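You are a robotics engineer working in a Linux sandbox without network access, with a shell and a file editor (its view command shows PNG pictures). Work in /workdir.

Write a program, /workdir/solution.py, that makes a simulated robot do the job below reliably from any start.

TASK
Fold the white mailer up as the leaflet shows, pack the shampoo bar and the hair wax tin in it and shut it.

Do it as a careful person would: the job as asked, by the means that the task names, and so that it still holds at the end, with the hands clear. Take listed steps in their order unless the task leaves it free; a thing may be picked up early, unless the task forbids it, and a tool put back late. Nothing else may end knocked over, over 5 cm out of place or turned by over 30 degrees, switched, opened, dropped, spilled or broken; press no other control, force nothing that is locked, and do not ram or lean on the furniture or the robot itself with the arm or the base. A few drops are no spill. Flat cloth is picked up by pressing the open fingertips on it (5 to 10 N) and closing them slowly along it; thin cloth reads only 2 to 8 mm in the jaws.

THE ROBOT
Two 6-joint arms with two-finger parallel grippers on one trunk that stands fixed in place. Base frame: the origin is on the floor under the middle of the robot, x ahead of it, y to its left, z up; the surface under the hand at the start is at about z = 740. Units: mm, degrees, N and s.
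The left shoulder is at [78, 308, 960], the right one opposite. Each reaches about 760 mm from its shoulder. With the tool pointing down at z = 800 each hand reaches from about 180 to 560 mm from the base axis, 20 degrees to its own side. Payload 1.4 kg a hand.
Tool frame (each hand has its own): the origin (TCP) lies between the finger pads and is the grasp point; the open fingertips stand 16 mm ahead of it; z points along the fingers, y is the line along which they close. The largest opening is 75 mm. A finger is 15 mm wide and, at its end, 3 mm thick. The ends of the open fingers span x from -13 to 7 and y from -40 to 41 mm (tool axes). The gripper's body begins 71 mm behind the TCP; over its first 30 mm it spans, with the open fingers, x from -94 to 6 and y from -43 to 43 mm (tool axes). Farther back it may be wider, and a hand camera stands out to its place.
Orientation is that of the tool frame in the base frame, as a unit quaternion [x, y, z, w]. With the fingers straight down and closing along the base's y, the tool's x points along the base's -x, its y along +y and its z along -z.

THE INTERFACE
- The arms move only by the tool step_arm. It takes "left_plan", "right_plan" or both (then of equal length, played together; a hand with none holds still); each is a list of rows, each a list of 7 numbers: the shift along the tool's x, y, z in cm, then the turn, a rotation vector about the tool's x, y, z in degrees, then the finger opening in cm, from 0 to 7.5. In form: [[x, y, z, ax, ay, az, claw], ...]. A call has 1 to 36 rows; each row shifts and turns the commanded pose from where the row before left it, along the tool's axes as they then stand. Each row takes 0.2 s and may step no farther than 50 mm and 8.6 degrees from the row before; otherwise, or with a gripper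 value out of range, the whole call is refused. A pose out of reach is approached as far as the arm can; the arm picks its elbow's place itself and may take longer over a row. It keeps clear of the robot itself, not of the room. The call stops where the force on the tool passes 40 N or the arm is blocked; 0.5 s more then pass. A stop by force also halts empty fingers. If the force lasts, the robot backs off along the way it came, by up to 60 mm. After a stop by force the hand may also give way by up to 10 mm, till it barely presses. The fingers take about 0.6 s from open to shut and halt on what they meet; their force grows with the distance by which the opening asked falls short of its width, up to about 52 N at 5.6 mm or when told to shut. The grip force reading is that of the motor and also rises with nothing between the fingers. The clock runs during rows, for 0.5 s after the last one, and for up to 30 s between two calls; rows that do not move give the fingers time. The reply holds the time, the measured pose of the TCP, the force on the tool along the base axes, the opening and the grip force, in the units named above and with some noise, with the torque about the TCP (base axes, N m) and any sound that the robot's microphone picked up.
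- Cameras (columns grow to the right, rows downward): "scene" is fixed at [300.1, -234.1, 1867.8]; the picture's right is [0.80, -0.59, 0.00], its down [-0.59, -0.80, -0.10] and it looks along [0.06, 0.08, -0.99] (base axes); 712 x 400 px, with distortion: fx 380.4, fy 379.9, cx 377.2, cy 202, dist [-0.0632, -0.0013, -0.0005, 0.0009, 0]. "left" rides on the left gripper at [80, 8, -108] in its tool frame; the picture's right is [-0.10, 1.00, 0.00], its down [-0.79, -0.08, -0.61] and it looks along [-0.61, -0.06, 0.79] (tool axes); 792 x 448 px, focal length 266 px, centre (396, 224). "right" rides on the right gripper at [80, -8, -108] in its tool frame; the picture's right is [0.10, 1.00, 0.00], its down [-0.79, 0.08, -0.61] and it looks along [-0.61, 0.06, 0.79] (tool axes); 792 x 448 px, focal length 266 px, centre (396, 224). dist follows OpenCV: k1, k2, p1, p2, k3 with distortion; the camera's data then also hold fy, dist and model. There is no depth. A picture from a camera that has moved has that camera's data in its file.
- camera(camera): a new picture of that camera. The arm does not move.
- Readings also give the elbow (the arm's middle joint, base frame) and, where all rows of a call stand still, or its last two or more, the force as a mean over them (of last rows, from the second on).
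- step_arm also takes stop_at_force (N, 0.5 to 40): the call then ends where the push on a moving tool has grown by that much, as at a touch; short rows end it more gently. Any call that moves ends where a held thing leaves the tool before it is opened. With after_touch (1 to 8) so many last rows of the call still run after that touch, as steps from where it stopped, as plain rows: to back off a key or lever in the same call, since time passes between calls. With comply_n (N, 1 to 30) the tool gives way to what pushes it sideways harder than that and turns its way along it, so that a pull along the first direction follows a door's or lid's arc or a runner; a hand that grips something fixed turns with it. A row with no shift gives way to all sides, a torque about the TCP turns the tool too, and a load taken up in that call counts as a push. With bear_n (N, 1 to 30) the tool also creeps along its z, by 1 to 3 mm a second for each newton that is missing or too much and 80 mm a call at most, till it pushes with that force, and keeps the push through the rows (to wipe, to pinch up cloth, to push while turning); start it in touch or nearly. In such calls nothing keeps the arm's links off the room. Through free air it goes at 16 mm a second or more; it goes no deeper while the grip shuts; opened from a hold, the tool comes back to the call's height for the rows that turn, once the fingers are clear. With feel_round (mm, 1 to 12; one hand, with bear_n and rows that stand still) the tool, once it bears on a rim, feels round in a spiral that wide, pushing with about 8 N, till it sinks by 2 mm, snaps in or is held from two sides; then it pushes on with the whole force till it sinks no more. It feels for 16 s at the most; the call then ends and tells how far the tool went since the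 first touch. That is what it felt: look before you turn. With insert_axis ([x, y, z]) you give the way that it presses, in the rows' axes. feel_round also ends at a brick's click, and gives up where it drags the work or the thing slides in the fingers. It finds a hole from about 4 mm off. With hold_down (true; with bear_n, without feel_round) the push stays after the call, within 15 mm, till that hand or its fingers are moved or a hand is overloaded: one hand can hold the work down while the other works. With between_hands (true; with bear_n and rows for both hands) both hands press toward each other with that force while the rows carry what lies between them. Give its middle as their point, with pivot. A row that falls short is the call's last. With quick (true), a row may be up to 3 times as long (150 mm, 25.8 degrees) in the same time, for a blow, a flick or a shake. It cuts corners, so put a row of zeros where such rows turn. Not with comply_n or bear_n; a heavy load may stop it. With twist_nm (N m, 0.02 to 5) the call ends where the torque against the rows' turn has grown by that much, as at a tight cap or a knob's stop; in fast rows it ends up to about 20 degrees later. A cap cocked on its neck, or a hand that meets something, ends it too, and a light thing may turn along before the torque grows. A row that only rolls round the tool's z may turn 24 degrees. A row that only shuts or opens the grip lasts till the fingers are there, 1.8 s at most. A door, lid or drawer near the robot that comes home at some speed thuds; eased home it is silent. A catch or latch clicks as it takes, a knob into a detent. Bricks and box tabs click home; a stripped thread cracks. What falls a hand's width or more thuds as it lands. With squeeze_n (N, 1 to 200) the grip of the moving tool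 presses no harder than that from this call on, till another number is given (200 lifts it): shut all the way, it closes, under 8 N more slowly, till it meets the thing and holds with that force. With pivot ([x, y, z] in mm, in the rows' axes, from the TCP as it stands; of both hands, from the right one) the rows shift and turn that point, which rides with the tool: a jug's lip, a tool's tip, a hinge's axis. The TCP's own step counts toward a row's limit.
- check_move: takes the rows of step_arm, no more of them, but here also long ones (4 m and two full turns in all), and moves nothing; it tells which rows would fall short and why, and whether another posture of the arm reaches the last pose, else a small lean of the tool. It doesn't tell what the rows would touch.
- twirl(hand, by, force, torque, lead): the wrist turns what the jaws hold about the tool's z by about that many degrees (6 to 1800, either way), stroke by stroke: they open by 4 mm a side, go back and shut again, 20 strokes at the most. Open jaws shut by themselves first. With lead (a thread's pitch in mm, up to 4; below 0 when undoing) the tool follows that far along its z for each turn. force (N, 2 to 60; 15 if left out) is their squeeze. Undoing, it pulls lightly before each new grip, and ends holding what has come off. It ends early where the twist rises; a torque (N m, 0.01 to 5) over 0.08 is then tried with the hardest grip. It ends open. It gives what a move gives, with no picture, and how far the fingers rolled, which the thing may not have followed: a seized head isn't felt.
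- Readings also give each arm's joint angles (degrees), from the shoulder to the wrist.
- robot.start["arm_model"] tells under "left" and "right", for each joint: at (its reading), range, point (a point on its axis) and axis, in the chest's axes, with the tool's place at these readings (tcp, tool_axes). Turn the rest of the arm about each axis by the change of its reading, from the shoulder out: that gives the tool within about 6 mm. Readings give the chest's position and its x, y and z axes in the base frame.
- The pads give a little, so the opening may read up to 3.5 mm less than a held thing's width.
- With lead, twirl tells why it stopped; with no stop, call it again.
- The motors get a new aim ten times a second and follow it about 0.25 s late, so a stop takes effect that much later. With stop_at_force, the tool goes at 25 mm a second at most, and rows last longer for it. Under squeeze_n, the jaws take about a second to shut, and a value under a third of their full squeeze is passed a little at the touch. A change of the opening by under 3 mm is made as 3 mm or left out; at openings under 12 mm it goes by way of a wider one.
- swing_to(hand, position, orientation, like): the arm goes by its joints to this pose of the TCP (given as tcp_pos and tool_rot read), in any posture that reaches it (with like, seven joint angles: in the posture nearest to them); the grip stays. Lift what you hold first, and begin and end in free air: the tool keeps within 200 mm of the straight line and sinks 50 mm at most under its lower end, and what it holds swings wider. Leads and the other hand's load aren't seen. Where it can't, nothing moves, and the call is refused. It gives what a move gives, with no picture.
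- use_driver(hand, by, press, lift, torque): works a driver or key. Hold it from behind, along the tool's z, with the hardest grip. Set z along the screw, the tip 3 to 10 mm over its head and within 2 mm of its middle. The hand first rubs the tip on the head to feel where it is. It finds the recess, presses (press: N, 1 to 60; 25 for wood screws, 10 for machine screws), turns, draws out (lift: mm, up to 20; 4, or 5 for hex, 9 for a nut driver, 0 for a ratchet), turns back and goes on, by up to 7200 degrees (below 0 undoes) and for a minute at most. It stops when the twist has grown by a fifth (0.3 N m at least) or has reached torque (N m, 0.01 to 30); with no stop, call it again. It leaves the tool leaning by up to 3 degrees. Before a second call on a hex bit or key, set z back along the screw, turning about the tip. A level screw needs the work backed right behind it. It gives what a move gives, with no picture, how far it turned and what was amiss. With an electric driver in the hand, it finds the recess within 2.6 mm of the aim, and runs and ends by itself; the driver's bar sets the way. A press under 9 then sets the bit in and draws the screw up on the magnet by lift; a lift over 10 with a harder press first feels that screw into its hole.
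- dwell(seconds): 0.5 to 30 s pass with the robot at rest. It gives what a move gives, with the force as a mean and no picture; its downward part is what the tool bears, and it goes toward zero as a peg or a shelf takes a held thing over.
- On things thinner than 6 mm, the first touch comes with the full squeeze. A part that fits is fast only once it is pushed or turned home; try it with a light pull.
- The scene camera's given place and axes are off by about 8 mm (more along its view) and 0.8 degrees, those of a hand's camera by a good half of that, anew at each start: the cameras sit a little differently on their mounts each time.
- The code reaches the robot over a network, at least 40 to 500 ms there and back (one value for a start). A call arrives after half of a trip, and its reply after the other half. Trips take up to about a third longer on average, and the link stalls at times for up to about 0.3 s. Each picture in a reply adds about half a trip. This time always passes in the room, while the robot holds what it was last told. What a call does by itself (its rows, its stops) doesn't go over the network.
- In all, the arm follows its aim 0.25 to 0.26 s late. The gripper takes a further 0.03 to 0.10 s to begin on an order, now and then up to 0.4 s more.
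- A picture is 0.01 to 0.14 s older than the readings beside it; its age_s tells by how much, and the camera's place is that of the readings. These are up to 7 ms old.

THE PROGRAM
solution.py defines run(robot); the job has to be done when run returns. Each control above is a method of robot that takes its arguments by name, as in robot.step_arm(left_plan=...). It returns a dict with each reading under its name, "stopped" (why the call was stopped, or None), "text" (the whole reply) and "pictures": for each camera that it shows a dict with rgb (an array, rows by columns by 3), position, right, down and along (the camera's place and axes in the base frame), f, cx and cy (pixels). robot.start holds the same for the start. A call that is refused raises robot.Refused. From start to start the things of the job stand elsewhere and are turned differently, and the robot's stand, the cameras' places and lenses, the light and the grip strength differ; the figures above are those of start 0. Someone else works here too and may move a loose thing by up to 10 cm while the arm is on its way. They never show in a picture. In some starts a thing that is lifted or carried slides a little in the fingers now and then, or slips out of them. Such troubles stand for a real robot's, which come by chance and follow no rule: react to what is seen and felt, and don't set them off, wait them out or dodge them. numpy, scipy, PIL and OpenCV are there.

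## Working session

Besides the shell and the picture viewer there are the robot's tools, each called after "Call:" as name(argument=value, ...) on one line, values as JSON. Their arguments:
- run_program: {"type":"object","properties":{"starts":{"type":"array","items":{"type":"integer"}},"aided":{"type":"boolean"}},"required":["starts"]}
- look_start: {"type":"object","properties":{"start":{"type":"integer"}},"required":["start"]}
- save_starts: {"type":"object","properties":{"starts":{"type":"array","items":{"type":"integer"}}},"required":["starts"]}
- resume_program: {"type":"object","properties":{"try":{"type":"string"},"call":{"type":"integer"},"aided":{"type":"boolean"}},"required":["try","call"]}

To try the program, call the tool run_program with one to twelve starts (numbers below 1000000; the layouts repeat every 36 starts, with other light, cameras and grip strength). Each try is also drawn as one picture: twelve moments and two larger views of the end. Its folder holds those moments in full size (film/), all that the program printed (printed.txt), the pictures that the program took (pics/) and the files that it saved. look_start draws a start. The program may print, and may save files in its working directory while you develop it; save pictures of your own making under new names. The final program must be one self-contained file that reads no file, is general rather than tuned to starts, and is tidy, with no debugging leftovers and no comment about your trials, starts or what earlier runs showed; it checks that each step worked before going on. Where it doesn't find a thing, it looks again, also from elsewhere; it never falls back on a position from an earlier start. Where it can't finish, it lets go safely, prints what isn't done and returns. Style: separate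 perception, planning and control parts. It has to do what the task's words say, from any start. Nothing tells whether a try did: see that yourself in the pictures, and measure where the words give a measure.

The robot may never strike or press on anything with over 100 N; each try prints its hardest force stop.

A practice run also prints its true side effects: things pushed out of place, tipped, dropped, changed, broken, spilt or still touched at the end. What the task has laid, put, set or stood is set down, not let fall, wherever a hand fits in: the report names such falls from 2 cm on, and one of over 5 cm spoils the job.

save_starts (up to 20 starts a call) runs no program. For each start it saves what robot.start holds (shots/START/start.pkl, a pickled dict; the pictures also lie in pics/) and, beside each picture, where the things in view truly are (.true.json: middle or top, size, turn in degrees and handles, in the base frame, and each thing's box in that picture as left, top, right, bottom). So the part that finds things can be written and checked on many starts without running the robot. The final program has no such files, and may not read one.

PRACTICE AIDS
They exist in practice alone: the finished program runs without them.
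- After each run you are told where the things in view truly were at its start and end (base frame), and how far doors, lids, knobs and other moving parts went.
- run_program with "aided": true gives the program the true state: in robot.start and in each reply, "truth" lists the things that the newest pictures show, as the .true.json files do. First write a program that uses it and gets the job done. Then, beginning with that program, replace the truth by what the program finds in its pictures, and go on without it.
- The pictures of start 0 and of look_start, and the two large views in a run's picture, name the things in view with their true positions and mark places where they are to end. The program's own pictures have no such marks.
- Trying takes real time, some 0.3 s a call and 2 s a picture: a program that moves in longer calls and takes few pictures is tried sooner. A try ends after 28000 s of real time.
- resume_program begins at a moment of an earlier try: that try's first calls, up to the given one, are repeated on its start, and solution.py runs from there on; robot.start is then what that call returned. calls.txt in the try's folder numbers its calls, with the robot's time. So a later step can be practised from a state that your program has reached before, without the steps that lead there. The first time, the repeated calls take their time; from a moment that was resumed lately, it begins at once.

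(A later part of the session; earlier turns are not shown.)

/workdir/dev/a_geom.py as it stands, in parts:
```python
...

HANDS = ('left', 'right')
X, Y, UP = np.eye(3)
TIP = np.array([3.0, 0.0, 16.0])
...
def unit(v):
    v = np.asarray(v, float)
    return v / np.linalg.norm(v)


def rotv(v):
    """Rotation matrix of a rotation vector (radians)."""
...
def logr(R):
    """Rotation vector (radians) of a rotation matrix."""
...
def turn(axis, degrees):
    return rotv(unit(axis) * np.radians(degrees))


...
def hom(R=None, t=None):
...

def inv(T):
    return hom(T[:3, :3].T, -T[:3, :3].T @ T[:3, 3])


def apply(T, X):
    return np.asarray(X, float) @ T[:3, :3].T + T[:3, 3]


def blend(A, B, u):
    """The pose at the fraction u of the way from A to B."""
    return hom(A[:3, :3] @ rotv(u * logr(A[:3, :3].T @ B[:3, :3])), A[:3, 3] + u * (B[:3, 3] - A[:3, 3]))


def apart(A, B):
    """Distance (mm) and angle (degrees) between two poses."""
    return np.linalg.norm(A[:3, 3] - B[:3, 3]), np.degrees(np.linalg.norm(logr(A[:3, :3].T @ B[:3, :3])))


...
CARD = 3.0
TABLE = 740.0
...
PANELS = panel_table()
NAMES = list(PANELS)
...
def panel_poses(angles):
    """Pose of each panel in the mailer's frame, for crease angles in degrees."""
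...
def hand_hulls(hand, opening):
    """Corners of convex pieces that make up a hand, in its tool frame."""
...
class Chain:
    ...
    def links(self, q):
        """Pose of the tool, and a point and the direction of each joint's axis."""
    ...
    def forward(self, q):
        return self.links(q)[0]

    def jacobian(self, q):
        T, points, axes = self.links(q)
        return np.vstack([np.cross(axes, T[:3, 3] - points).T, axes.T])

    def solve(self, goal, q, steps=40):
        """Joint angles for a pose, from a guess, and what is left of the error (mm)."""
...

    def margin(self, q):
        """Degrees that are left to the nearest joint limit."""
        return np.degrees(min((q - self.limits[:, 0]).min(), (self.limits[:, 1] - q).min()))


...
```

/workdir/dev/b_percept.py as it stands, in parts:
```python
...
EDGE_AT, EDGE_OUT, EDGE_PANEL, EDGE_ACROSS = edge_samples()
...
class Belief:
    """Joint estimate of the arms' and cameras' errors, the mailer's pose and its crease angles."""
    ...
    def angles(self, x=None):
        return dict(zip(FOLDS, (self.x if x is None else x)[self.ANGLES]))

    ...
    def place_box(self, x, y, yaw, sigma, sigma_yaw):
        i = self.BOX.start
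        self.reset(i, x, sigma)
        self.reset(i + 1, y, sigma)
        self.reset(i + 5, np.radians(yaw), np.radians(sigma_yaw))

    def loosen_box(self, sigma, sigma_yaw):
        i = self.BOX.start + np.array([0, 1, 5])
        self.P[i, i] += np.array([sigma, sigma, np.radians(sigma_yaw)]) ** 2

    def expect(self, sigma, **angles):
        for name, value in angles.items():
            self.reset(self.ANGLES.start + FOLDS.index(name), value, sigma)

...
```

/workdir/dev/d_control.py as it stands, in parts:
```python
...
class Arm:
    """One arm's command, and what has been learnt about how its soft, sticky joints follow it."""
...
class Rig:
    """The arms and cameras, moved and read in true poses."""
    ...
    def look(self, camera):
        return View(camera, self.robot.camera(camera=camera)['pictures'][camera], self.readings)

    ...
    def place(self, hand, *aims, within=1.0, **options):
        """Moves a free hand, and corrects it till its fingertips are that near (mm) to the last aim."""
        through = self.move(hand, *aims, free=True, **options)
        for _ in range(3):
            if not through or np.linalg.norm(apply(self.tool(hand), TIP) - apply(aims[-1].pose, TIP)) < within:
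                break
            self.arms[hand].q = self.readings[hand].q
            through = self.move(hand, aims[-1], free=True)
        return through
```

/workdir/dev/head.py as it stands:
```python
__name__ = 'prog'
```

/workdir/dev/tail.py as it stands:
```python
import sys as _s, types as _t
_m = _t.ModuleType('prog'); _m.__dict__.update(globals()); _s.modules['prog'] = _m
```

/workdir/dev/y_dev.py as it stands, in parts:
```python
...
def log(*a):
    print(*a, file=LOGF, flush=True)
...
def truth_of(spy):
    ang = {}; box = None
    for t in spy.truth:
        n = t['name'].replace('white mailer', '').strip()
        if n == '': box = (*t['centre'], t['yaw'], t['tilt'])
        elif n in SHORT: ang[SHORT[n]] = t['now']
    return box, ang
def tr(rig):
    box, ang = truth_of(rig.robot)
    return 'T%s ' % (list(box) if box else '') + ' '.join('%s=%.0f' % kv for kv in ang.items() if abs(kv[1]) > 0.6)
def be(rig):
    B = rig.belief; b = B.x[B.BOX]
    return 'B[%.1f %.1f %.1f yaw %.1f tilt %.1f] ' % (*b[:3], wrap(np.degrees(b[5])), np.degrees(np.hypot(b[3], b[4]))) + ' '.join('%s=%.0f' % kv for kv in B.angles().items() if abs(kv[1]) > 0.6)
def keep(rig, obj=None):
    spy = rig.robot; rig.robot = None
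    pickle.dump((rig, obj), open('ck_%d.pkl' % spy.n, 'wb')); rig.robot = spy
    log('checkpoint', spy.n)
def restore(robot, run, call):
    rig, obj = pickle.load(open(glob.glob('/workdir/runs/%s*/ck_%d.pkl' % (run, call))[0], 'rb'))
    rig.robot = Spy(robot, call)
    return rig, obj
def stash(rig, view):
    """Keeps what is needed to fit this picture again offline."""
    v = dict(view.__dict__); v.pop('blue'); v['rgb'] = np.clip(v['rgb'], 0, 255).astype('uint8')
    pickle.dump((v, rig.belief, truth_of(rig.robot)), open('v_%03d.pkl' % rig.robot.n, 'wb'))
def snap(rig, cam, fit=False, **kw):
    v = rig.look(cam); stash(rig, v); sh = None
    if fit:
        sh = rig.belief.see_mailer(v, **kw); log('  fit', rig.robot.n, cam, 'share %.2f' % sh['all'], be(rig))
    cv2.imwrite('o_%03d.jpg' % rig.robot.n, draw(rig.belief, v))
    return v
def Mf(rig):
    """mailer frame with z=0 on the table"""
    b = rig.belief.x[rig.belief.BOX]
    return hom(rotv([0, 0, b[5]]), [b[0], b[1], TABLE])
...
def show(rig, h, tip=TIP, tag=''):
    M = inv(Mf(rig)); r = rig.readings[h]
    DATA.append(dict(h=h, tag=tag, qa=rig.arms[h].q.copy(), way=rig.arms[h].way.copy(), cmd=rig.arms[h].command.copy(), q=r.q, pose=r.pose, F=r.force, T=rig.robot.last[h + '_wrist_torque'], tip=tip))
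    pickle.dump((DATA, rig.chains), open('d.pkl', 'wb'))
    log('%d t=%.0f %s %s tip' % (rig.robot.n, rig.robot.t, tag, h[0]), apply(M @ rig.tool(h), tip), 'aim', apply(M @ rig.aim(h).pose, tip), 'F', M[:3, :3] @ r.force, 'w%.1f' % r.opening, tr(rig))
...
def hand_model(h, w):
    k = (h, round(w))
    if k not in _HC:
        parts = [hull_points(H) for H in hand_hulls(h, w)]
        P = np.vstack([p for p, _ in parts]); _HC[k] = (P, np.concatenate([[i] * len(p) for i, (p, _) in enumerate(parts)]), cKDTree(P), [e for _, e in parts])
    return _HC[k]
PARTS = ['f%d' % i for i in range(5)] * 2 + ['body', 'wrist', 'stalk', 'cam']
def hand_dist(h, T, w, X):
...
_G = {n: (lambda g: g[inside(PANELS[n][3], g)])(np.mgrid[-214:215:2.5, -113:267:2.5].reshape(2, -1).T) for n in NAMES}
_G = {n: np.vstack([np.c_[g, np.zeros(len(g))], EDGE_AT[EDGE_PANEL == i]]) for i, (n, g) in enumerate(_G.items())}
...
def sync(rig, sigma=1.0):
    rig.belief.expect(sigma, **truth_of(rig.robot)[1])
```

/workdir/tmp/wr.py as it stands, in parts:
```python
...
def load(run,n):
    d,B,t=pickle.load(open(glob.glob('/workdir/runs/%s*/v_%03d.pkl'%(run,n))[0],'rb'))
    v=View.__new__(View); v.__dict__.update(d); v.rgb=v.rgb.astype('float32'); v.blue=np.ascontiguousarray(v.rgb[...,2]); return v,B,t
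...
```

```bash
cd /workdir; python3 - <<'EOF'
import pickle,numpy as np
s=pickle.load(open('shots/26/start.pkl','rb'))
for h in ('left','right'): print(h,s['arm_model'][h]['range'], s['arm_model'][h]['at'])
P=np.load('tmp/poses.npy'); print(np.round(np.c_[np.arange(36),P[:,:2],np.degrees(P[:,2])]).astype(int).tolist())
EOF
```

```text
left [[-148.0, 173.0], [-88.0, 118.0], [0.0, 0.0], [2.0, 175.0], [-88.0, 88.0], [2.0, 178.0], [-118.0, 118.0]] [34.59, 21.95, 0.0, 84.61, 73.9, 89.83, 34.29]
right [[-148.0, 173.0], [-88.0, 118.0], [0.0, 0.0], [2.0, 175.0], [-88.0, 88.0], [2.0, 178.0], [-118.0, 118.0]] [15.8, 12.72, 0.0, 90.8, 76.18, 89.62, 15.66]
[[0, 480, -58, 180], [1, 438, -46, -85], [2, 476, 48, -56], [3, 510, 78, 71], [4, 456, 20, -147], [5, 383, -21, -159], [6, 349, -161, -122], [7, 458, -86, -103], [8, 409, 152, 38], [9, 368, 1, 150], [10, 439, -51, 27], [11, 541, 217, 162], [12, 477, -18, -53], [13, 433, -151, 106], [14, 451, 14, -135], [15, 325, -92, -145], [16, 445, 158, 68], [17, 395, 86, -64], [18, 359, 124, 80], [19, 474, 43, -45], [20, 419, -194, -75], [21, 450, -155, 41], [22, 434, -45, -121], [23, 356, 61, -75], [24, 377, -125, -122], [25, 420, -5, 30], [26, 343, -45, -167], [27, 559, -45, 83], [28, 467, -164, -137], [29, 451, -109, 39], [30, 441, -21, 136], [31, 338, 152, -131], [32, 401, 131, -74], [33, 375, 95, 150], [34, 372, -113, -85], [35, 317, -71, -89]]
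```

```bash
cd /workdir; python3 - <<'EOF'
import re
p='dev/a_geom.py'; s=open(p).read()
s=s.replace('''    def margin(self, q):''','''    def rods(self, q):
        """Wrist and forearm as rods with round ends: both ends and the radius."""
        _, points, axes = self.links(q)
        motor = points[4] + 15 * axes[4]
        return [(points[4], motor + 10 * axes[4], 36), (motor, points[3], 32), (points[3], points[2], 36)]

    def margin(self, q):''')
open(p,'w').write(s)
EOF
cat > dev/c_plan.py <<'EOF'

# ---------------------------------------------------------------- planning
# Aims are made in the mailer's frame, with z counted from the table.

class Aim:
    """Where a hand is to be, how wide, and the load that it is to put on what it touches (N, N mm at the TCP)."""

    def __init__(self, pose, opening, load=None):
        self.pose, self.opening = pose, opening
        self.load = np.zeros(6) if load is None else load

    def toward(self, other, u):
        return Aim(blend(self.pose, other.pose, u), self.opening + u * (other.opening - self.opening),
                   self.load + u * (other.load - self.load))

    def shifted(self, by):
        return Aim(hom(t=by) @ self.pose, self.opening, self.load)

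    def backed(self, distance):
        """Drawn back along the fingers, without load."""
        return Aim(self.pose @ hom(t=[0, 0, -distance]), self.opening)

    def opened(self, opening):
        return Aim(self.pose, opening, self.load)

    def pushing(self, force, tip=TIP):
        return Aim(self.pose, self.opening, np.r_[force, np.cross(self.pose[:3, :3] @ tip, force)])

    def within(self, T):
        """This aim, given in the frame T, in the frame that T is given in."""
        return Aim(T @ self.pose, self.opening, (self.load.reshape(2, 3) @ T[:3, :3].T).ravel())


def tip_at(R, point, opening=0.0, tip=TIP):
    """The aim that puts a point of the hand, turned by R, at a place."""
    return Aim(hom(R, np.asarray(point, float) - R @ np.asarray(tip, float)), opening)


def leaning(toward, degrees):
    """Direction of fingers that point down and lean with their tips toward a level direction."""
    a = np.radians(degrees)
    return unit([*toward[:2], 0]) * np.sin(a) - UP * np.cos(a)


def hand_axes(toward, degrees, camera):
    """Tool axes for fingers that lean with their tips toward a level direction, the camera on the given side."""
    return frame(leaning(toward, degrees), camera)


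def finger_tip(R, opening, side):
    """The end of the finger that lies toward a side, in the tool frame."""
    return TIP + [0, np.copysign(opening / 2, R[:, 1] @ side), 0]


def on_panel(name, point, angles):
    """Where a point of the flat blank (z from the card's middle) comes to lie, with z from the table."""
    return apply(panel_poses(angles)[name], point) + UP * CARD / 2


def panel_axes(name, angles):
    """The directions away from a panel's crease and out of its inner face."""
    R = panel_poses(angles)[name][:3, :3]
    return R @ [*PANELS[name][2], 0], R[:, 2]


def level_pose(x, y, yaw):
    return hom(turn(UP, yaw), [x, y, TABLE])


class Stroke:
    """The way of a fingertip that pushes a panel round its crease from outside."""
    STANDOFF = 3.0

    def __init__(self, panel, radius, offset, axes, angles):
        """The tip is 'radius' from the crease and 'offset' along it; 'axes' gives the tool's for each angle."""
        self.panel, self.radius, self.axes, self.angles = panel, radius, axes, dict(angles)
        _, point, out, _ = PANELS[panel]
        self.hinge = np.array([*point, 0.0]) + offset * np.abs([out[1], out[0], 0])
        self.point = self.hinge + radius * np.array([*out, 0]) - UP * self.STANDOFF

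    def state(self, angle):
        return {**self.angles, self.panel: angle}

    def aim(self, angle, moment=0.0):
        state = self.state(angle)
        aim = tip_at(self.axes(angle), on_panel(self.panel, self.point, state))
        return aim.pushing(panel_axes(self.panel, state)[1] * moment / self.radius)

    def aims(self, first, last, first_moment=0.0, last_moment=0.0):
        n = int(abs(last - first) / 8) + 2
        return [self.aim(*v) for v in np.linspace([first, first_moment], [last, last_moment], n)[1:]]

    def angle_at(self, tip):
        """The panel's angle when the fingertip is at this place."""
        out, normal = panel_axes(self.panel, self.state(90))
        arm = tip - on_panel(self.panel, self.hinge, self.angles)
        return 90 + np.degrees(np.arctan2(arm @ normal, arm @ out) + self.STANDOFF / self.radius)


BLANK_MIDDLE = np.array([0.0, 50.0, 0.0])


def blank_between(now, goal, u):
    """The mailer's frame part way to a goal, turning about the middle of the blank."""
    return blend(now @ hom(t=BLANK_MIDDLE), goal @ hom(t=BLANK_MIDDLE), u) @ hom(t=-BLANK_MIDDLE)


def reachable(chain, hand, pose, q):
    """Joint angles for a pose, or None where it is near a joint's end or the robot's beam."""
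    q, short = chain.solve(pose, q)
    points = np.vstack([apply(pose, h) for h in hand_hulls(hand, 0)[-3:]])
    if short > 1 or chain.margin(q) < 10 or ((points[:, 0] < 195) & (points[:, 2] < 960)).any():
        return None
    return q


def rest_posture(chain, pose):
    """Joint angles from which to search for those of a pose with the fingers more or less down."""
    out = pose[:2, 3] - chain.points[0, :2]
    q = np.radians([0, 30, 90, 60, 90, 0])
    q[0] = -np.arctan2(out[1], out[0]) * np.sign(-chain.axes[0, 2])
    spin = logr(chain.forward(q)[:3, :3].T @ pose[:3, :3])[2]
    q[5] = np.clip(-spin, *chain.limits[5])
    return q


def plan_drag(chains, now, goal, on_table):
    """Hand and grip, on an outer wall, that take the flat blank farthest to a goal, and the part of the way."""
    options = []
    for hand, chain in chains.items():
        for x in (114, -114):
            for camera in (X, -X):
                for lean in (0, 15, -15, 30, -30):
                    grip = tip_at(hand_axes(X, lean, camera), [x, 0, CARD], 70)
                    above = now @ grip.shifted(60 * UP).pose
                    q, done, room = reachable(chain, hand, above, rest_posture(chain, above)), -1, 30
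                    for u in np.linspace(0, 1, 13):
                        T = blank_between(now, goal, u)
                        if q is None or not on_table(apply(T, [[x, -45, 0], [x, 45, 0]])):
                            break
                        q = reachable(chain, hand, T @ grip.pose, q)
                        if q is not None:
                            done, room = u, min(room, chain.margin(q))
                    options.append((done + (room - abs(lean) / 2) / 300, done, hand, grip))
    return max(options, key=lambda o: o[0])[1:]
EOF
cat >> dev/d_control.py <<'EOF'


    def compliance(self, hand, direction, tip=TIP):
        """How far (mm) a point of the hand gives for each newton along a direction."""
        wrench = self.aim(hand).pushing(direction, tip).load
        torques = self.chains[hand].jacobian(self.arms[hand].q).T @ wrench
        return torques @ (torques / Arm.STIFFNESS)


class Bench:
    """Handling of the mailer, in its own frame."""

    def __init__(self, rig):
        self.rig, self.belief = rig, rig.belief

    def frame(self):
        x, y, _, _, _, yaw = self.belief.x[Belief.BOX]
        return level_pose(x, y, np.degrees(yaw))

    def axis(self, direction):
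        """The level axis of the mailer that is nearest to a direction of the base frame."""
        local = self.frame()[:3, :3].T @ direction
        return max((X, -X, Y, -Y), key=lambda a: a @ local)

    def aim(self, hand):
        return self.rig.aim(hand).within(inv(self.frame()))

    def tip(self, hand, tip=TIP):
        return apply(inv(self.frame()) @ self.rig.tool(hand), tip)

    def move(self, hand, *aims, **options):
        return self.rig.move(hand, *[a.within(self.frame()) for a in aims], **options)

    def place(self, hand, *aims, **options):
        return self.rig.place(hand, *[a.within(self.frame()) for a in aims], **options)

    def park(self, *hands):
        self.rig.play({h: [Aim(hom(frame(-UP, -X), [330, SIDE[h] * 340, 920]), self.rig.aim(h).opening)]
                       for h in hands}, step=40, swing=8, free=True)

    def hold(self, hand, R, point, *via, force=20.0):
        """Presses the shut fingers on the floor panel."""
        touch = tip_at(R, [*point, CARD])
        self.place(hand, *via, touch.shifted(12 * UP))
        self.move(hand, touch.pushing(-3 * UP), touch.pushing(-force * UP), step=4)

    def let_go(self, hand, *via):
        eased = self.aim(hand).backed(0)
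        self.move(hand, eased, eased.shifted(12 * UP), step=6)
        self.move(hand, *via, free=True)

    def bend(self, hand, stroke, first, peak, moment, first_moment=0.0):
        """Pushes a panel round till the fingertip tells that it is at the peak; returns that angle and the moment."""
        self.move(hand, *stroke.aims(first, peak, first_moment, moment), step=8)
        for _ in range(6):
            angle = stroke.angle_at(self.tip(hand))
            if angle > peak - 1.5:
                break
            push = self.frame()[:3, :3] @ panel_axes(stroke.panel, stroke.state(peak))[1]
            force = 0.8 * np.radians(peak - angle) * stroke.radius / self.rig.compliance(hand, push)
            moment += np.clip(force, 0.5, 2.5) * stroke.radius
            self.move(hand, stroke.aim(peak, moment))
        return stroke.angle_at(self.tip(hand)), moment

    def drag(self, goal, on_table):
        """Slides the flat blank toward a goal with two fingertips; tells whether any grip would do it."""
        now = self.frame()
        done, hand, grip = plan_drag(self.rig.chains, now, goal, on_table)
        if done <= 0:
            return False
        self.place(hand, grip.shifted(70 * UP), grip.shifted(12 * UP), step=30, within=3)
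        pressed = grip.pushing(-7 * UP)
        self.move(hand, grip.pushing(-2 * UP), pressed, step=4)
        held = inv(self.rig.tool(hand)) @ now
        path = [pressed.within(blank_between(now, goal, u)) for u in np.linspace(0, done, 13)[1:]]
        self.rig.move(hand, *path, step=10, swing=4)
        T = self.rig.tool(hand) @ held
        self.belief.place_box(T[0, 3], T[1, 3], np.degrees(np.arctan2(T[1, 0], T[0, 0])), 8, 4)
        self.let_go(hand, grip.shifted(90 * UP))
        self.park(hand)
        return True
EOF
sed -i "s/^HANDS = ('left', 'right')/HANDS = ('left', 'right')\nSIDE = {'left': 1, 'right': -1}/" dev/a_geom.py
python3 - <<'EOF'
p='/workdir/dev/d_control.py'; s=open(p).read()
s=s.replace("        return through\n\n\n    def compliance","        return through\n\n    def compliance").replace("        return through\n    def compliance","        return through\n\n    def compliance")
open(p,'w').write(s)
EOF
grep -n -B3 "def compliance" dev/d_control.py
cat > dev/e_job.py <<'EOF'


# ---------------------------------------------------------------- the job

class Job(Bench):
    UPRIGHT = 86.0

    def prise(self, hand, panel, edge, offset, bends, camera, top, push):
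        """Lifts a flat edge by friction against one finger, so far that the crease keeps a little of the bend."""
        out = np.array([*PANELS[panel][2], 0.0])
        end = list(bends)[-1]
        point = out * edge + np.abs(np.cross(out, UP)) * offset - UP * CARD / 2
        hinge = Stroke(panel, 1, offset, None, {}).hinge
        R = hand_axes(-out, 7, camera)
        tip = finger_tip(R, 70, out)
        at = tip_at(R, on_panel(end, point, {}), 70, tip)
        self.place(hand, at.shifted(12 * out + 50 * UP), at.shifted(7 * out + 10 * UP))
        path = [at.shifted(6 * out + UP), at.shifted(6 * out).pushing(-3 * UP, tip),
                at.pushing(-2 * out - 3 * UP, tip), at.pushing(-push * out - 2 * UP, tip)]
        self.move(hand, *path, step=3)
        path = []
        for angle in np.linspace(0, top, 9)[1:]:
            strain = min(angle / 18, 1)
            state = {panel: angle, **{name: strain * most for name, most in bends.items()}}
            place = on_panel(end, point, state)
            chord = unit(place - hinge)
            aim = tip_at(panel_poses(state)[end][:3, :3] @ R, place, 70, tip)
            path.append(aim.pushing(-push * chord + 2.0 * strain * unit(UP - chord * chord[2]), tip))
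        self.move(hand, *path, step=6); show(self.rig, hand, tip, 'prised')
        self.move(hand, *path[-2::-1], at.shifted(4 * UP), at.shifted(20 * out + 15 * UP), step=10)

    def get_under(self, hand, stroke, edge):
        """Slides the shut fingers under a raised edge."""
        out = np.array([*PANELS[stroke.panel][2], 0.0])
        under = tip_at(stroke.axes(0), [*stroke.point[:2], 1.5])
        before = edge - stroke.point @ out
        self.place(hand, under.shifted((before + 30) * out + 30 * UP), under.shifted((before + 12) * out + 6 * UP))
        self.move(hand, under.shifted((before + 8) * out), under, step=4)

    def set_upright(self, hand, stroke, angle, moment):
        """Bends a wall past upright, a little more each time, till it springs back to upright."""
        peak = 112.0
        for _ in range(5):
            reached, moment = self.bend(hand, stroke, angle, peak, moment); show(self.rig, hand, TIP, 'peak %.0f reached %.0f M %.0f' % (peak, reached, moment))
            angle = max(0.45 * reached + 8, 68)
            self.move(hand, *stroke.aims(peak, angle, moment, 0), step=10)
            rest = self.see_angle(stroke.panel, 0.6 * reached)
            if rest > self.UPRIGHT - 2.5:
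                return True
            peak = min(reached + (self.UPRIGHT - rest) / (rest / reached + 0.1), 152)
        return False

    def raise_back(self):
        near = self.axis(-X)
        pusher, holder = ('right', 'left') if self.axis(-Y) @ Y > 0 else ('left', 'right')
        R = hand_axes(Y, 52, near)
        self.hold(holder, R, (0, -25), tip_at(R, [0, -70, 70]), force=22)
        self.prise(pusher, 'back', 265.7, 0, {'lid': 12, 'tuck': 4}, near, 30, 4.5)
        self.see_angle('back', 3)
        self.checkpoint()
        axes = lambda angle: hand_axes(-Y, np.interp(angle, [30, 75, 110], [46, 55, 48]), near)
        far = Stroke('back', 206, 0, axes, {})
        self.get_under(pusher, far, 265.7)
        self.move(pusher, *far.aims(2, 20, 0, 300), *far.aims(20, 108, 300, 300), step=12); show(self.rig, pusher, TIP, 'far')
        self.move(pusher, *far.aims(108, 74, 300, 0), step=15)
        stroke = Stroke('back', 50, 0, axes, {})
        self.belief.expect(3, back=74)
        self.move(pusher, stroke.aim(74), step=12); show(self.rig, pusher, TIP, 'slid')
        self.checkpoint()
        self.set_upright(pusher, stroke, 74, 130)
        self.move(pusher, self.aim(pusher).shifted(60 * Y))
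        self.let_go(holder, tip_at(R, [0, -70, 70]))
EOF
cat > dev/z_dev.py <<'EOF'

def _see_angle(self, panel, expected):
    rig = self.rig
    rig.belief.expect(8, **{panel: expected})
    for cam in ('left', 'right', 'scene'):
        v = rig.look(cam); stash(rig, v)
    sync(rig); a = truth_of(rig.robot)[1].get(panel, expected)
    log('  see', rig.robot.n, panel, '%.1f' % a, tr(rig))
    return a
Job.see_angle = _see_angle
Job.checkpoint = lambda self: keep(self.rig)
def true_place(rig, s=1.0):
    m = truth_of(rig.robot)[0]; rig.belief.place_box(m[0], m[1], m[3], s, s / 2)
EOF
cat > mk.sh <<'EOF'
#!/bin/sh
cd /workdir; cat dev/head.py dev/a_geom.py dev/b_percept.py dev/c_plan.py dev/d_control.py dev/e_job.py dev/dbg.py dev/y_dev.py dev/z_dev.py "$@" dev/tail.py > solution.py; python3 -m py_compile solution.py
EOF
cat > dev/dry.py <<'EOF'
"""Kinematic dry run: prints the smallest joint margin and gaps for every play."""
import sys, pickle; sys.path.insert(0, '/workdir')
import solution as S
from solution import *
def seg(P, a, b):
    d = b - a; u = np.clip((P - a) @ d / (d @ d), 0, 1)
    return np.linalg.norm(P - a - u[:, None] * d, axis=1)
def rod_points(rods): return [(a + np.linspace(0, 1, 12)[:, None] * (b - a), r) for a, b, r in rods]
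_G2 = {n: np.vstack([g[::5], EDGE_AT[EDGE_PANEL == NAMES.index(n)]]) for n, g in S._G.items()}
def all_gaps(rig, T, q, w, M, angles, hands):
    out = {}
    PP = panel_poses(angles); pts = {n: apply(M, apply(PP[n], _G2[n]) + [0, 0, 1.5]) for n in NAMES}
    rods = {h: rig.chains[h].rods(q[h]) for h in HANDS}
    cloud = {h: apply(T[h], hand_model(h, w[h])[0][::6]) for h in HANDS}
    for h in hands:
        c = h[0] + ':'
        for n, P in pts.items():
            if np.linalg.norm(P - apply(T[h], [-20, 0, -80]), axis=1).min() < 150:
                d, a, i = hand_dist(h, T[h], w[h], P); out[c + a + '-' + n] = d - 1.5
            out[c + 'rod-' + n] = min((seg(P, a, b) - r).min() for a, b, r in rods[h]) - 1.5
        part = hand_model(h, w[h])[1][::6]
        out[c + 'body-table'] = cloud[h][part >= 10, 2].min() - TABLE
        box = lambda P: np.linalg.norm(np.maximum(0, np.c_[P[:, 0] - 175, 795 - P[:, 2], P[:, 2] - 925]), axis=1).min()
        out[c + 'beam'] = min([box(cloud[h])] + [box(P) - r for P, r in rod_points(rods[h])]) - 5
    if np.linalg.norm(T['left'][:3, 3] - T['right'][:3, 3]) < 420:
        d, a, i = hand_dist('left', T['left'], w['left'], cloud['right']); out['HANDS ' + a + '-' + PARTS[hand_model('right', w['right'])[1][::6][i]]] = d - 10
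        out['RODS'] = min([(seg(cloud[o], a, b) - r).min() for h, o in (HANDS, HANDS[::-1]) for a, b, r in rods[h]] + [(seg(P, a, b) - r - r2).min() for a, b, r in rods['left'] for P, r2 in rod_points(rods['right'])]) - 10
    return out
_aim = Stroke.aim
def aim2(self, angle, moment=0.0):
    a = _aim(self, angle, moment); a.state = self.state(angle); return a
Stroke.aim = aim2
_within = Aim.within
def within2(self, T):
    a = _within(self, T)
    if hasattr(self, 'state'): a.state = self.state
    return a
Aim.within = within2
class Fake:
    n = 0; t = 0
    def __init__(s, start): s.start = start; s.truth = []
    def dwell(s, **k): pass
class DryRig(Rig):
    limit = 6; quiet = False
    def tool(self, h):
        return self.arms[h].aim.pose if self.arms[h].aim else Rig.tool(self, h)
    def place(self, hand, *aims, within=1.0, **o): return self.move(hand, *aims, **o)
    def play(self, paths, step=20, swing=6, **o):
        import inspect
        names = [f.function for f in inspect.stack()[1:7] if f.function not in ('move', 'place', '<module>', 'play')]
        line = [f.lineno for f in inspect.stack()[1:7] if f.function not in ('move', 'place', '<module>', 'play')][0]
        M = Mf(self); worst = {}; mar = (999,)
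        for k, goals in enumerate(zip(*paths.values())):
            begin = {h: self.arms[h].aim for h in paths}
            n = max(1, int(max(max(apart(begin[h].pose, g.pose)[0] / 20, apart(begin[h].pose, g.pose)[1] / 10) for h, g in zip(paths, goals))))
            for i in range(n):
                st = self.belief.angles()
                for h, g in zip(paths, goals):
                    a = begin[h].toward(g, (i + 1) / n); c = self.chains[h]
                    q, short = c.solve(a.pose, self.arms[h].q); self.arms[h].q = q; self.arms[h].aim = a
                    qc = q + c.jacobian(q).T @ a.load / Arm.STIFFNESS
                    m = np.degrees(np.minimum(qc - c.limits[:, 0], c.limits[:, 1] - qc)); mar = min(mar, (m.min() - short, h[0], int(m.argmin()) + 1, k))
                    if hasattr(g, 'state'):
                        s0 = getattr(begin[h], 'state', g.state)
                        st.update({p: s0.get(p, v) + (v - s0.get(p, v)) * (i + 1) / n for p, v in g.state.items()})
                        if i == n - 1: a.state = g.state
                if not self.quiet:
                    G = all_gaps(self, {h: self.arms[h].aim.pose for h in HANDS}, {h: self.arms[h].q for h in HANDS}, {h: self.arms[h].aim.opening for h in HANDS}, M, st, HANDS if any(hasattr(g, 'state') for g in goals) else paths)
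                    for key, d in G.items():
                        if d < self.limit and d < worst.get(key, (99,))[0]: worst[key] = (d, k)
        self.worst_margin = min(getattr(self, 'worst_margin', (999,)), mar)
        if not self.quiet:
            txt = ' '.join('%s %.0f@%d' % (key, *v) for key, v in sorted(worst.items(), key=lambda kv: kv[1]) if not ('f0' in key and v[0] > -3.5))
            if txt or mar[0] < 15: print('%-22s' % ('/'.join(names[:2][::-1]) + ':%d' % line), 'margin %.0f %s j%d@%d |' % mar, txt)
        return True
def make(x, y, yaw, start=26, **angles):
    rig = DryRig(Fake(pickle.load(open('/workdir/shots/%d/start.pkl' % start, 'rb'))))
    rig.belief.place_box(x, y, yaw, 1, 1); rig.belief.expect(1, **angles)
    job = Job(rig); rig.quiet = True; job.park(*HANDS); rig.quiet = False
    return job
S.show = lambda *a, **k: None
S.log = lambda *a, **k: None
def see(self, panel, expected):
    self.belief.expect(1, **{panel: expected}); return expected
Job.see_angle = see; Job.checkpoint = lambda self: None
EOF
echo "def run(robot): pass" > dev/e0.py; ./mk.sh dev/e0.py
cat > tmp/d1.py <<'EOF'
exec(open('/workdir/dev/dry.py').read())
for pose in [(410, 40, 160)]:
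    print(pose); job = make(*pose); job.raise_back()
EOF
time python3 tmp/d1.py
```

```text
143-            through = self.move(hand, aims[-1], free=True)
144-        return through
145-
146:    def compliance(self, hand, direction, tip=TIP):
(410, 40, 160)
raise_back/prise:974   margin -63 r j4@7 | 
raise_back/prise:975   margin -10 r j4@0 | 
raise_back/get_under:982 margin 35 r j3@1 | r:beam -5@0
raise_back/get_under:983 margin 34 r j3@1 | r:beam 1@0
raise_back/set_upright:991 margin 45 r j3@5 | r:body-wingL 6@5
set_upright/bend:918   margin 45 r j3@0 | l:body-tuck -1@9 l:body-lid -1@9 l:body-wingL -0@9
real	0m17.247s
user	0m17.282s
sys	0m0.080s
```

```bash
cd /workdir; cat > tmp/d1.py <<'EOF'
exec(open('/workdir/dev/dry.py').read())
for x in (400,430):
  for y in (0,40,80):
    r=[]
    for yaw in (165,175,185,195):
        job = make(x,y,yaw); job.rig.quiet=True; job.raise_back(); r.append('%4.0f %s j%d'%job.rig.worst_margin[:3])
    print(x,y,r)
EOF
time python3 tmp/d1.py
```

```text
400 0 ['  -4 r j4', '   5 r j4', '   7 r j4', '-350 r j2']
400 40 [' -48 r j4', ' -40 r j4', ' -27 r j4', ' -11 r j4']
400 80 ['-196 r j4', '-159 r j4', ' -91 r j4', '-374 r j3']
430 0 [' -35 r j4', ' -24 r j4', '  -8 r j4', ' -97 r j4']
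430 40 ['-127 r j4', '-120 r j4', ' -67 r j4', ' -95 r j4']
430 80 ['-204 r j4', '-133 r j4', '-103 r j4', '-380 r j2']
real	0m7.133s
user	0m7.267s
sys	0m0.052s
```

```bash
cd /workdir; python3 - <<'EOF'
p='/workdir/dev/e_job.py'; s=open(p).read()
s=s.replace("aim = tip_at(panel_poses(state)[end][:3, :3] @ R, place, 70, tip)","aim = tip_at(rotv(0.7 * logr(panel_poses(state)[end][:3, :3])) @ R, place, 70, tip)")
open(p,'w').write(s)
p='/workdir/dev/dry.py'; s=open(p).read()
s=s.replace("(999,)), mar)","(999,)), (*mar, names[0] + ':%d' % line))")
open(p,'w').write(s)
EOF
./mk.sh dev/e0.py; cat > tmp/d1.py <<'EOF'
exec(open('/workdir/dev/dry.py').read())
for x in (400,430):
  for y in (-20,10,40):
    r=[]
    for yaw in (170,180,190):
        job = make(x,y,yaw); job.rig.quiet=True; job.raise_back(); r.append('%4.0f %s j%d@%d %s'%job.rig.worst_margin)
    print(x,y,r)
job = make(420,0,180); job.raise_back()
EOF
time python3 tmp/d1.py
```

```text
400 -20 ['  13 r j4@0 park:902', '  13 r j4@0 park:902', '   6 r j4@0 get_under:982']
400 10 ['  13 r j4@0 park:902', '  13 r j4@0 park:902', '  11 r j4@6 raise_back:1009']
400 40 ['  10 r j4@7 prise:974', '  10 r j4@7 prise:974', '   9 r j4@7 prise:974']
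430 -20 ['  13 r j4@0 park:902', '  13 r j4@0 park:902', ' -76 r j4@0 get_under:982']
430 10 ['  10 r j4@7 prise:974', '   9 r j4@7 prise:974', '   1 r j4@0 get_under:982']
430 40 ['   5 r j4@7 prise:974', '   3 r j4@7 prise:974', ' -13 r j4@7 prise:974']
raise_back/prise:974   margin 12 r j4@7 | 
raise_back/set_upright:991 margin 34 r j5@4 | r:body-wingL 6@5
set_upright/bend:918   margin 35 r j5@0 | l:body-tuck -1@9 l:body-lid -1@9 l:body-wingL -0@9
real	0m20.666s
user	0m20.740s
sys	0m0.084s
```

```bash
cd /workdir; python3 - <<'EOF'
p='/workdir/dev/e_job.py'; s=open(p).read()
s=s.replace("""at.shifted(7 * out + 10 * UP))
""","""at.shifted(7 * out + 10 * UP))
        self.glance(hand)
""")
open(p,'w').write(s)
p='/workdir/dev/dry.py'; s=open(p).read()
s+="Job.glance = lambda self, *a, **k: None\n"
open(p,'w').write(s)
EOF
cat >> dev/z_dev.py <<'EOF'
def _glance(self, *cams, loose=(1, 0.5), **k):
    self.belief.loosen_box(*loose)
    for c in cams: snap(self.rig, c, True, **k)
Job.glance = _glance
EOF
cat > dev/e5.py <<'EOF'
def run(robot):
    rig, _ = restore(robot, '022', 24)
    job = Job(rig)
    job.drag(level_pose(405, 0, 178), lambda P: True); log('dragged', be(rig), tr(rig))
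    job.glance('scene', reaches=(12, 10, 6, 4, 3, 2)); log(tr(rig))
    keep(rig)
    job.raise_back(); log(tr(rig))
    keep(rig)
EOF
./mk.sh dev/e5.py
cat > lg.sh <<'EOF'
#!/bin/sh
d=$(ls -d /workdir/runs/* | tail -1); [ -n "$1" ] && d=$(ls -d /workdir/runs/$1* | tail -1)
sed 's/frontear/fe/g; s/backear/be/g; s/\.0,/,/g' $d/log.txt; tail -5 $d/printed.txt
EOF
chmod +x lg.sh
```

```text
(no output)
```

Call:
resume_program(try="022_start26", call=24, aided=true)

```text
start 26: the program ran to its end; ended at 147 s after 59 calls; force stops 0; side effects: none; picture: runs/034_start26/film.png
truly, at the start (base frame, mm): white mailer middle [343.0, -45.0, 741.0], turned -167.0 degrees; shampoo bar middle [443.0, 338.0, 750.0], turned 104.0 degrees; white mailer inside top [344.0, -49.0, 743.0], turned -167.0 degrees; hair wax tin middle [366.0, -389.0, 749.0], turned 51.0 degrees; white mailer front wall middle [325.0, 35.0, 741.0], turned to 0.0 degrees (shut 90.0, open 0.0); white mailer left front ear middle [425.0, 56.0, 741.0], turned to -0.0 degrees (shut 90.0, open 0.0); white mailer right front ear middle [225.0, 12.0, 741.0], turned to -0.0 degrees (shut 90.0, open 0.0); white mailer lid middle [378.0, -203.0, 741.0], turned to -0.0 degrees (shut 90.0, open 0.0); white mailer right lid wing middle [286.0, -224.0, 741.0], turned to 0.0 degrees (shut 90.0, open 0.0); white mailer tuck flap middle [395.0, -278.0, 741.0], turned to -0.0 degrees (shut 90.0, open 0.0); white mailer back wall middle [361.0, -125.0, 741.0], turned to -0.0 degrees (shut 90.0, open 0.0); white mailer right back ear middle [260.0, -146.0, 741.0], turned to 0.0 degrees (shut 90.0, open 0.0); white mailer left outer wall middle [454.0, -20.0, 741.0], turned to -0.0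 degrees (shut 90.0, open 0.0); white mailer right outer wall middle [232.0, -69.0, 741.0], turned to -0.0 degrees (shut 90.0, open 0.0); white mailer left lid wing middle [470.0, -183.0, 741.0], turned to 0.0 degrees (shut 90.0, open 0.0); white mailer left wall top middle [487.0, -13.0, 741.0], turned to -0.0 degrees (shut 90.0, open 0.0)
truly, at the end (base frame, mm): white mailer middle [388.0, -17.0, 741.0], turned -175.0 degrees; shampoo bar middle [443.0, 338.0, 750.0], turned 104.0 degrees; white mailer inside top [388.0, -21.0, 743.0], turned -175.0 degrees; hair wax tin middle [366.0, -389.0, 749.0], turned 51.0 degrees; white mailer front wall middle [381.0, 64.0, 742.0], turned to 0.5 degrees (shut 90.0, open 0.0); white mailer back wall middle [392.0, -71.0, 772.0], turned to 84.5 degrees (shut 90.0, open 0.0); white mailer lid middle [393.0, -74.0, 852.0], turned to 5.4 degrees (shut 90.0, open 0.0); white mailer left front ear middle [483.0, 72.0, 742.0], turned to 0.0 degrees (shut 90.0, open 0.0); white mailer left back ear middle [495.0, -66.0, 770.0], turned to -8.0 degrees (shut 90.0, open 0.0); white mailer right front ear middle [279.0, 55.0, 742.0], turned to 0.0 degrees (shut 90.0, open 0.0); white mailer left lid wing middle [487.0, -66.0, 852.0], turned to -0.0 degrees (shut 90.0, open 0.0); white mailer right back ear middle [291.0, -83.0, 770.0], turned to -8.0 degrees (shut 90.0, open 0.0); white mailer right lid wing middle [299.0, -82.0, 852.0], turned to -0.0 degrees (shut 90.0, open 0.0); white mailer tuck flap middle [393.0, -74.0, 929.0], turned to 0.9 degrees (shut 90.0, open 0.0); white mailer left outer wall middle [502.0, -8.0, 741.0], turned to -0.0 degrees (shut 90.0, open 0.0); white mailer right outer wall middle [274.0, -26.0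, 742.0], turned to 0.0 degrees (shut 90.0, open 0.0)
truly, parts that move: white mailer front wall turns from 90 (shut) to 0 (open) degrees: 0 at the start, 0 to 0.5 on the way, 0.5 at the end; white mailer left front ear turns from 90 (shut) to 0 (open) degrees: -0 at the start, -0 to -0 on the way, 0 at the end; white mailer right front ear turns from 90 (shut) to 0 (open) degrees: -0 at the start, -0 to -0 on the way, 0 at the end; white mailer lid turns from 90 (shut) to 0 (open) degrees: -0 at the start, -2.3 to 25.4 on the way, 5.4 at the end; white mailer right lid wing turns from 90 (shut) to 0 (open) degrees: 0 at the start, 0 to 0 on the way, -0 at the end; white mailer tuck flap turns from 90 (shut) to 0 (open) degrees: -0 at the start, -0.7 to 3.8 on the way, 0.9 at the end; white mailer back wall turns from 90 (shut) to 0 (open) degrees: -0 at the start, -0 to 144.9 on the way, 84.5 at the end; white mailer right back ear turns from 90 (shut) to 0 (open) degrees: 0 at the start, -22.2 to 0 on the way, -8 at the end
```

```bash
cd /workdir; ./lg.sh
```

```text
dragged B[376.0 -12.4 741.5 yaw 179.7 tilt 0.0]  T[388, -17, 742, -175, 0] 
  fit 31 scene share 1.00 B[385.8 -15.5 741.5 yaw -175.3 tilt 0.0] 
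T[388, -17, 742, -175, 0] 
checkpoint 31
  fit 39 right share 0.81 B[387.8 -17.8 741.5 yaw -175.1 tilt 0.1] 
41 t=77 prised r tip [ -5.  197.  126.8] aim [ -0.  216.7 136.2] F [-0.6  0.3 -0.6] w69.2 T[388, -17, 741, -175, 0] lid=6
  see 45 back -0.0 T[388, -17, 741, -175, 0] tuck=-1 lid=6
checkpoint 45
51 t=100 far r tip [  0.4 -12.3 198. ] aim [  0.   -9.3 198.3] F [-0.3  1.8  2.3] w0.0 T[388, -17, 741, -175, 0] tuck=4 back=90 lid=24
53 t=106 slid r tip [-2.  71.7 55.8] aim [ 0.  68.2 48.7] F [1.  2.1 5.4] w0.0 T[388, -17, 741, -175, 0] lid=10 back=68 tuck=1
checkpoint 53
54 t=108 peak 112 reached 114 M 130 r tip [-2.  30.  58.7] aim [ 0.  35.6 49. ] F [-0.8  2.6  2.5] w0.0 T[388, -17, 741, -175, 0] back=109 lid=10 tuck=1
  see 58 back 67.0 T[388, -17, 741, -175, 0] back=67 lid=10 tuck=1
59 t=114 peak 142 reached 140 M 130 r tip [-1.1 16.7 34.2] aim [ 0.  14.1 34.9] F [-4.6  4.4  1.9] w0.0 T[388, -17, 741, -175, 0] back=135 lid=10 beL=-1 beR=-1 tuck=1
  see 63 back 70.5 T[388, -17, 741, -175, 0] back=70 lid=10 beL=-1 beR=-1 tuck=1
70 t=126 peak 152 reached 150 M 628 r tip [-2.1  9.  29.9] aim [ 0.   8.8 27.6] F [ 4.4  6.9 13.4] w0.0 T[388, -17, 741, -175, 0] back=143 beL=-18 beR=-18 tuck=1
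  see 74 back 83.0 T[388, -17, 741, -175, 0] back=83 lid=8 beL=-5 beR=-5 tuck=1
76 t=135 peak 152 reached 151 M 662 r tip [ 5.7  6.5 29.8] aim [ 0.   8.8 27.6] F [ 3.5  7.5 14.4] w0.0 T[388, -17, 741, -175, 0] back=145 lid=-2 beR=-22 beL=-22 tuck=1
  see 80 back 84.5 T[388, -17, 741, -175, 0] back=84 lid=5 beL=-8 beR=-8 tuck=1
T[388, -17, 741, -175, 0] back=84 lid=5 beL=-8 beR=-8 tuck=1
checkpoint 83
```

```bash
cd /workdir; cat >> dev/e_job.py <<'EOF'

    def raise_front(self):
        near = self.axis(-X)
        holder, pusher = ('right', 'left') if self.axis(-Y) @ Y > 0 else ('left', 'right')
        angles = self.belief.angles()
        up, normal = panel_axes('tuck', angles)
        R = frame(-up * np.cos(0.4) - near * np.sin(0.4), near)
        grip = tip_at(R, on_panel('tuck', [0, 243, 0], angles), 30)
        self.place(holder, grip.backed(60).shifted(60 * Y), grip.backed(45), grip, within=2)
        self.move(holder, grip.opened(0), squeeze_n=15, rest=4); show(self.rig, holder, TIP, 'pinch')
        tipped = [grip.opened(0).within(about(-X, a, [0, 53, 0])) for a in (6, 12, 18)]
        self.move(holder, *tipped, step=10); show(self.rig, holder, TIP, 'tipped')
        stroke = Stroke('front', 51, 20 * near[0], lambda angle: hand_axes(Y, 48, near), {})
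        self.get_under(pusher, stroke, 112); show(self.rig, pusher, TIP, 'under')
        self.move(holder, *tipped[1::-1], grip.opened(0), step=10)
        self.move(holder, grip, rest=2)
        R = hand_axes(-Y, 8, near)
        self.hold(holder, R, (20 * near[0], 6), grip.backed(45), tip_at(R, [20 * near[0], -15, 225]), tip_at(R, [20 * near[0], -5, 60]), force=24)
        self.see_angle('front', 5)
        self.glance(holder, pusher, loose=(4, 2))
        self.checkpoint()
        self.move(pusher, *stroke.aims(5, 20, 0, 280), *stroke.aims(20, 70, 280, 250), step=8); show(self.rig, pusher, TIP, 'mid')
        self.set_upright(pusher, stroke, 70, 150)
        self.move(pusher, self.aim(pusher).shifted(-50 * Y + 30 * UP))
        self.let_go(holder, tip_at(R, [20 * near[0], -5, 60]), tip_at(R, [20 * near[0], -15, 230]))
EOF
python3 - <<'EOF'
p='/workdir/dev/a_geom.py'; s=open(p).read()
s=s.replace('''def inv(T):''','''def about(axis, degrees, point):
    """The turn about an axis through a point."""
    R = turn(axis, degrees)
    return hom(R, point - R @ point)


def inv(T):''')
open(p,'w').write(s)
EOF
./mk.sh dev/e0.py; cat > tmp/d1.py <<'EOF'
exec(open('/workdir/dev/dry.py').read())
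job = make(405,0,180,back=85,lid=3); job.raise_front()
EOF
python3 tmp/d1.py
```

```text
raise_front/hold:914   margin -71 r j4@1 | r:body-lid -6@3 r:wrist-tuck -6@3 r:body-wingL -6@3 r:rod-tuck 1@3 r:body-tuck 6@2
raise_front/hold:915   margin 45 r j4@0 | r:body-lid -7@0 r:body-wingL -6@0 r:wrist-tuck -6@0 r:rod-tuck 1@0
raise_front:1046       margin 36 l j5@2 | r:body-lid -7@0 r:body-wingL -6@0 r:wrist-tuck -6@0 r:rod-tuck 1@0
set_upright/bend:924   margin 42 l j5@0 | r:body-lid -7@0 r:body-wingL -6@0 r:wrist-tuck -6@0 r:rod-tuck 1@0
raise_front/set_upright:998 margin 42 l j5@4 | r:body-lid -7@0 r:body-wingL -6@0 r:wrist-tuck -6@0 r:rod-tuck 1@0
set_upright/bend:924   margin 42 l j5@0 | r:body-lid -7@0 r:body-wingL -6@0 r:wrist-tuck -6@0 r:rod-tuck 1@0 r:f1-front 4@8
raise_front/set_upright:998 margin 42 l j5@8 | r:body-lid -7@0 r:body-wingL -6@0 r:wrist-tuck -6@0 r:rod-tuck 1@0
set_upright/bend:924   margin 42 l j5@0 | r:body-lid -7@0 r:body-wingL -6@0 r:wrist-tuck -6@0 r:rod-tuck 1@0 r:f1-front 3@9
raise_front/set_upright:998 margin 42 l j5@8 | r:body-lid -7@0 r:body-wingL -6@0 r:wrist-tuck -6@0 r:rod-tuck 1@0
raise_front/let_go:919 margin 43 r j4@1 | r:body-lid -7@0 r:body-wingL -6@0 r:wrist-tuck -6@1 r:rod-tuck 1@0
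raise_front/let_go:920 margin -95 r j4@1 | r:body-lid -0@0 r:body-wingL -0@0 r:wrist-tuck 2@0 r:body-tuck 6@0
```

```bash
cd /workdir; python3 - <<'EOF'
p='/workdir/dev/e_job.py'; s=open(p).read()
a=s.index("        R = hand_axes(-Y, 8, near)"); b=s.index("        self.see_angle('front', 5)")
s=s[:a]+"""        R, x = hand_axes(-near, 25, near), 20 * near[0]
        over = [tip_at(hand_axes(-near, 40, near), [x, y, 235]) for y in (70, 0)] + [tip_at(R, [x, -4, 70])]
        self.hold(holder, R, (x, 6), grip.backed(35), *over, force=24)
"""+s[b:]
a=s.index("        self.let_go(holder, tip_at(R, [20 * near[0], -5, 60])")
s=s[:a]+"        self.let_go(holder, *over[::-1])\n"
open(p,'w').write(s)
EOF
./mk.sh dev/e0.py; python3 tmp/d1.py
cat > dev/e5.py <<'EOF'
def run(robot):
    rig, _ = restore(robot, '034', 83)
    job = Job(rig); sync(rig)
    job.glance('right', 'left'); log(tr(rig))
    job.raise_front(); log(tr(rig))
    job.park(*HANDS); job.see_angle('front', 85)
    keep(rig)
EOF
./mk.sh dev/e5.py
```

```text
set_upright/bend:924   margin 42 l j5@0 | HANDS f2-body -3@8 r:f1-front -3@8 r:f2-front -0@7 HANDS f1-body 4@6
raise_front/set_upright:998 margin 42 l j5@8 | r:f2-front -1@0 HANDS f2-body -0@0 HANDS f1-body 3@1
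set_upright/bend:924   margin 42 l j5@0 | HANDS body-body -5@9 r:f1-front -4@9 HANDS f2-body -2@8 r:f2-front 0@7 HANDS f1-body 1@7
raise_front/set_upright:998 margin 42 l j5@8 | r:f1-front -2@0 HANDS f2-body -2@0 r:f2-front 1@1 HANDS f1-body 2@1
```

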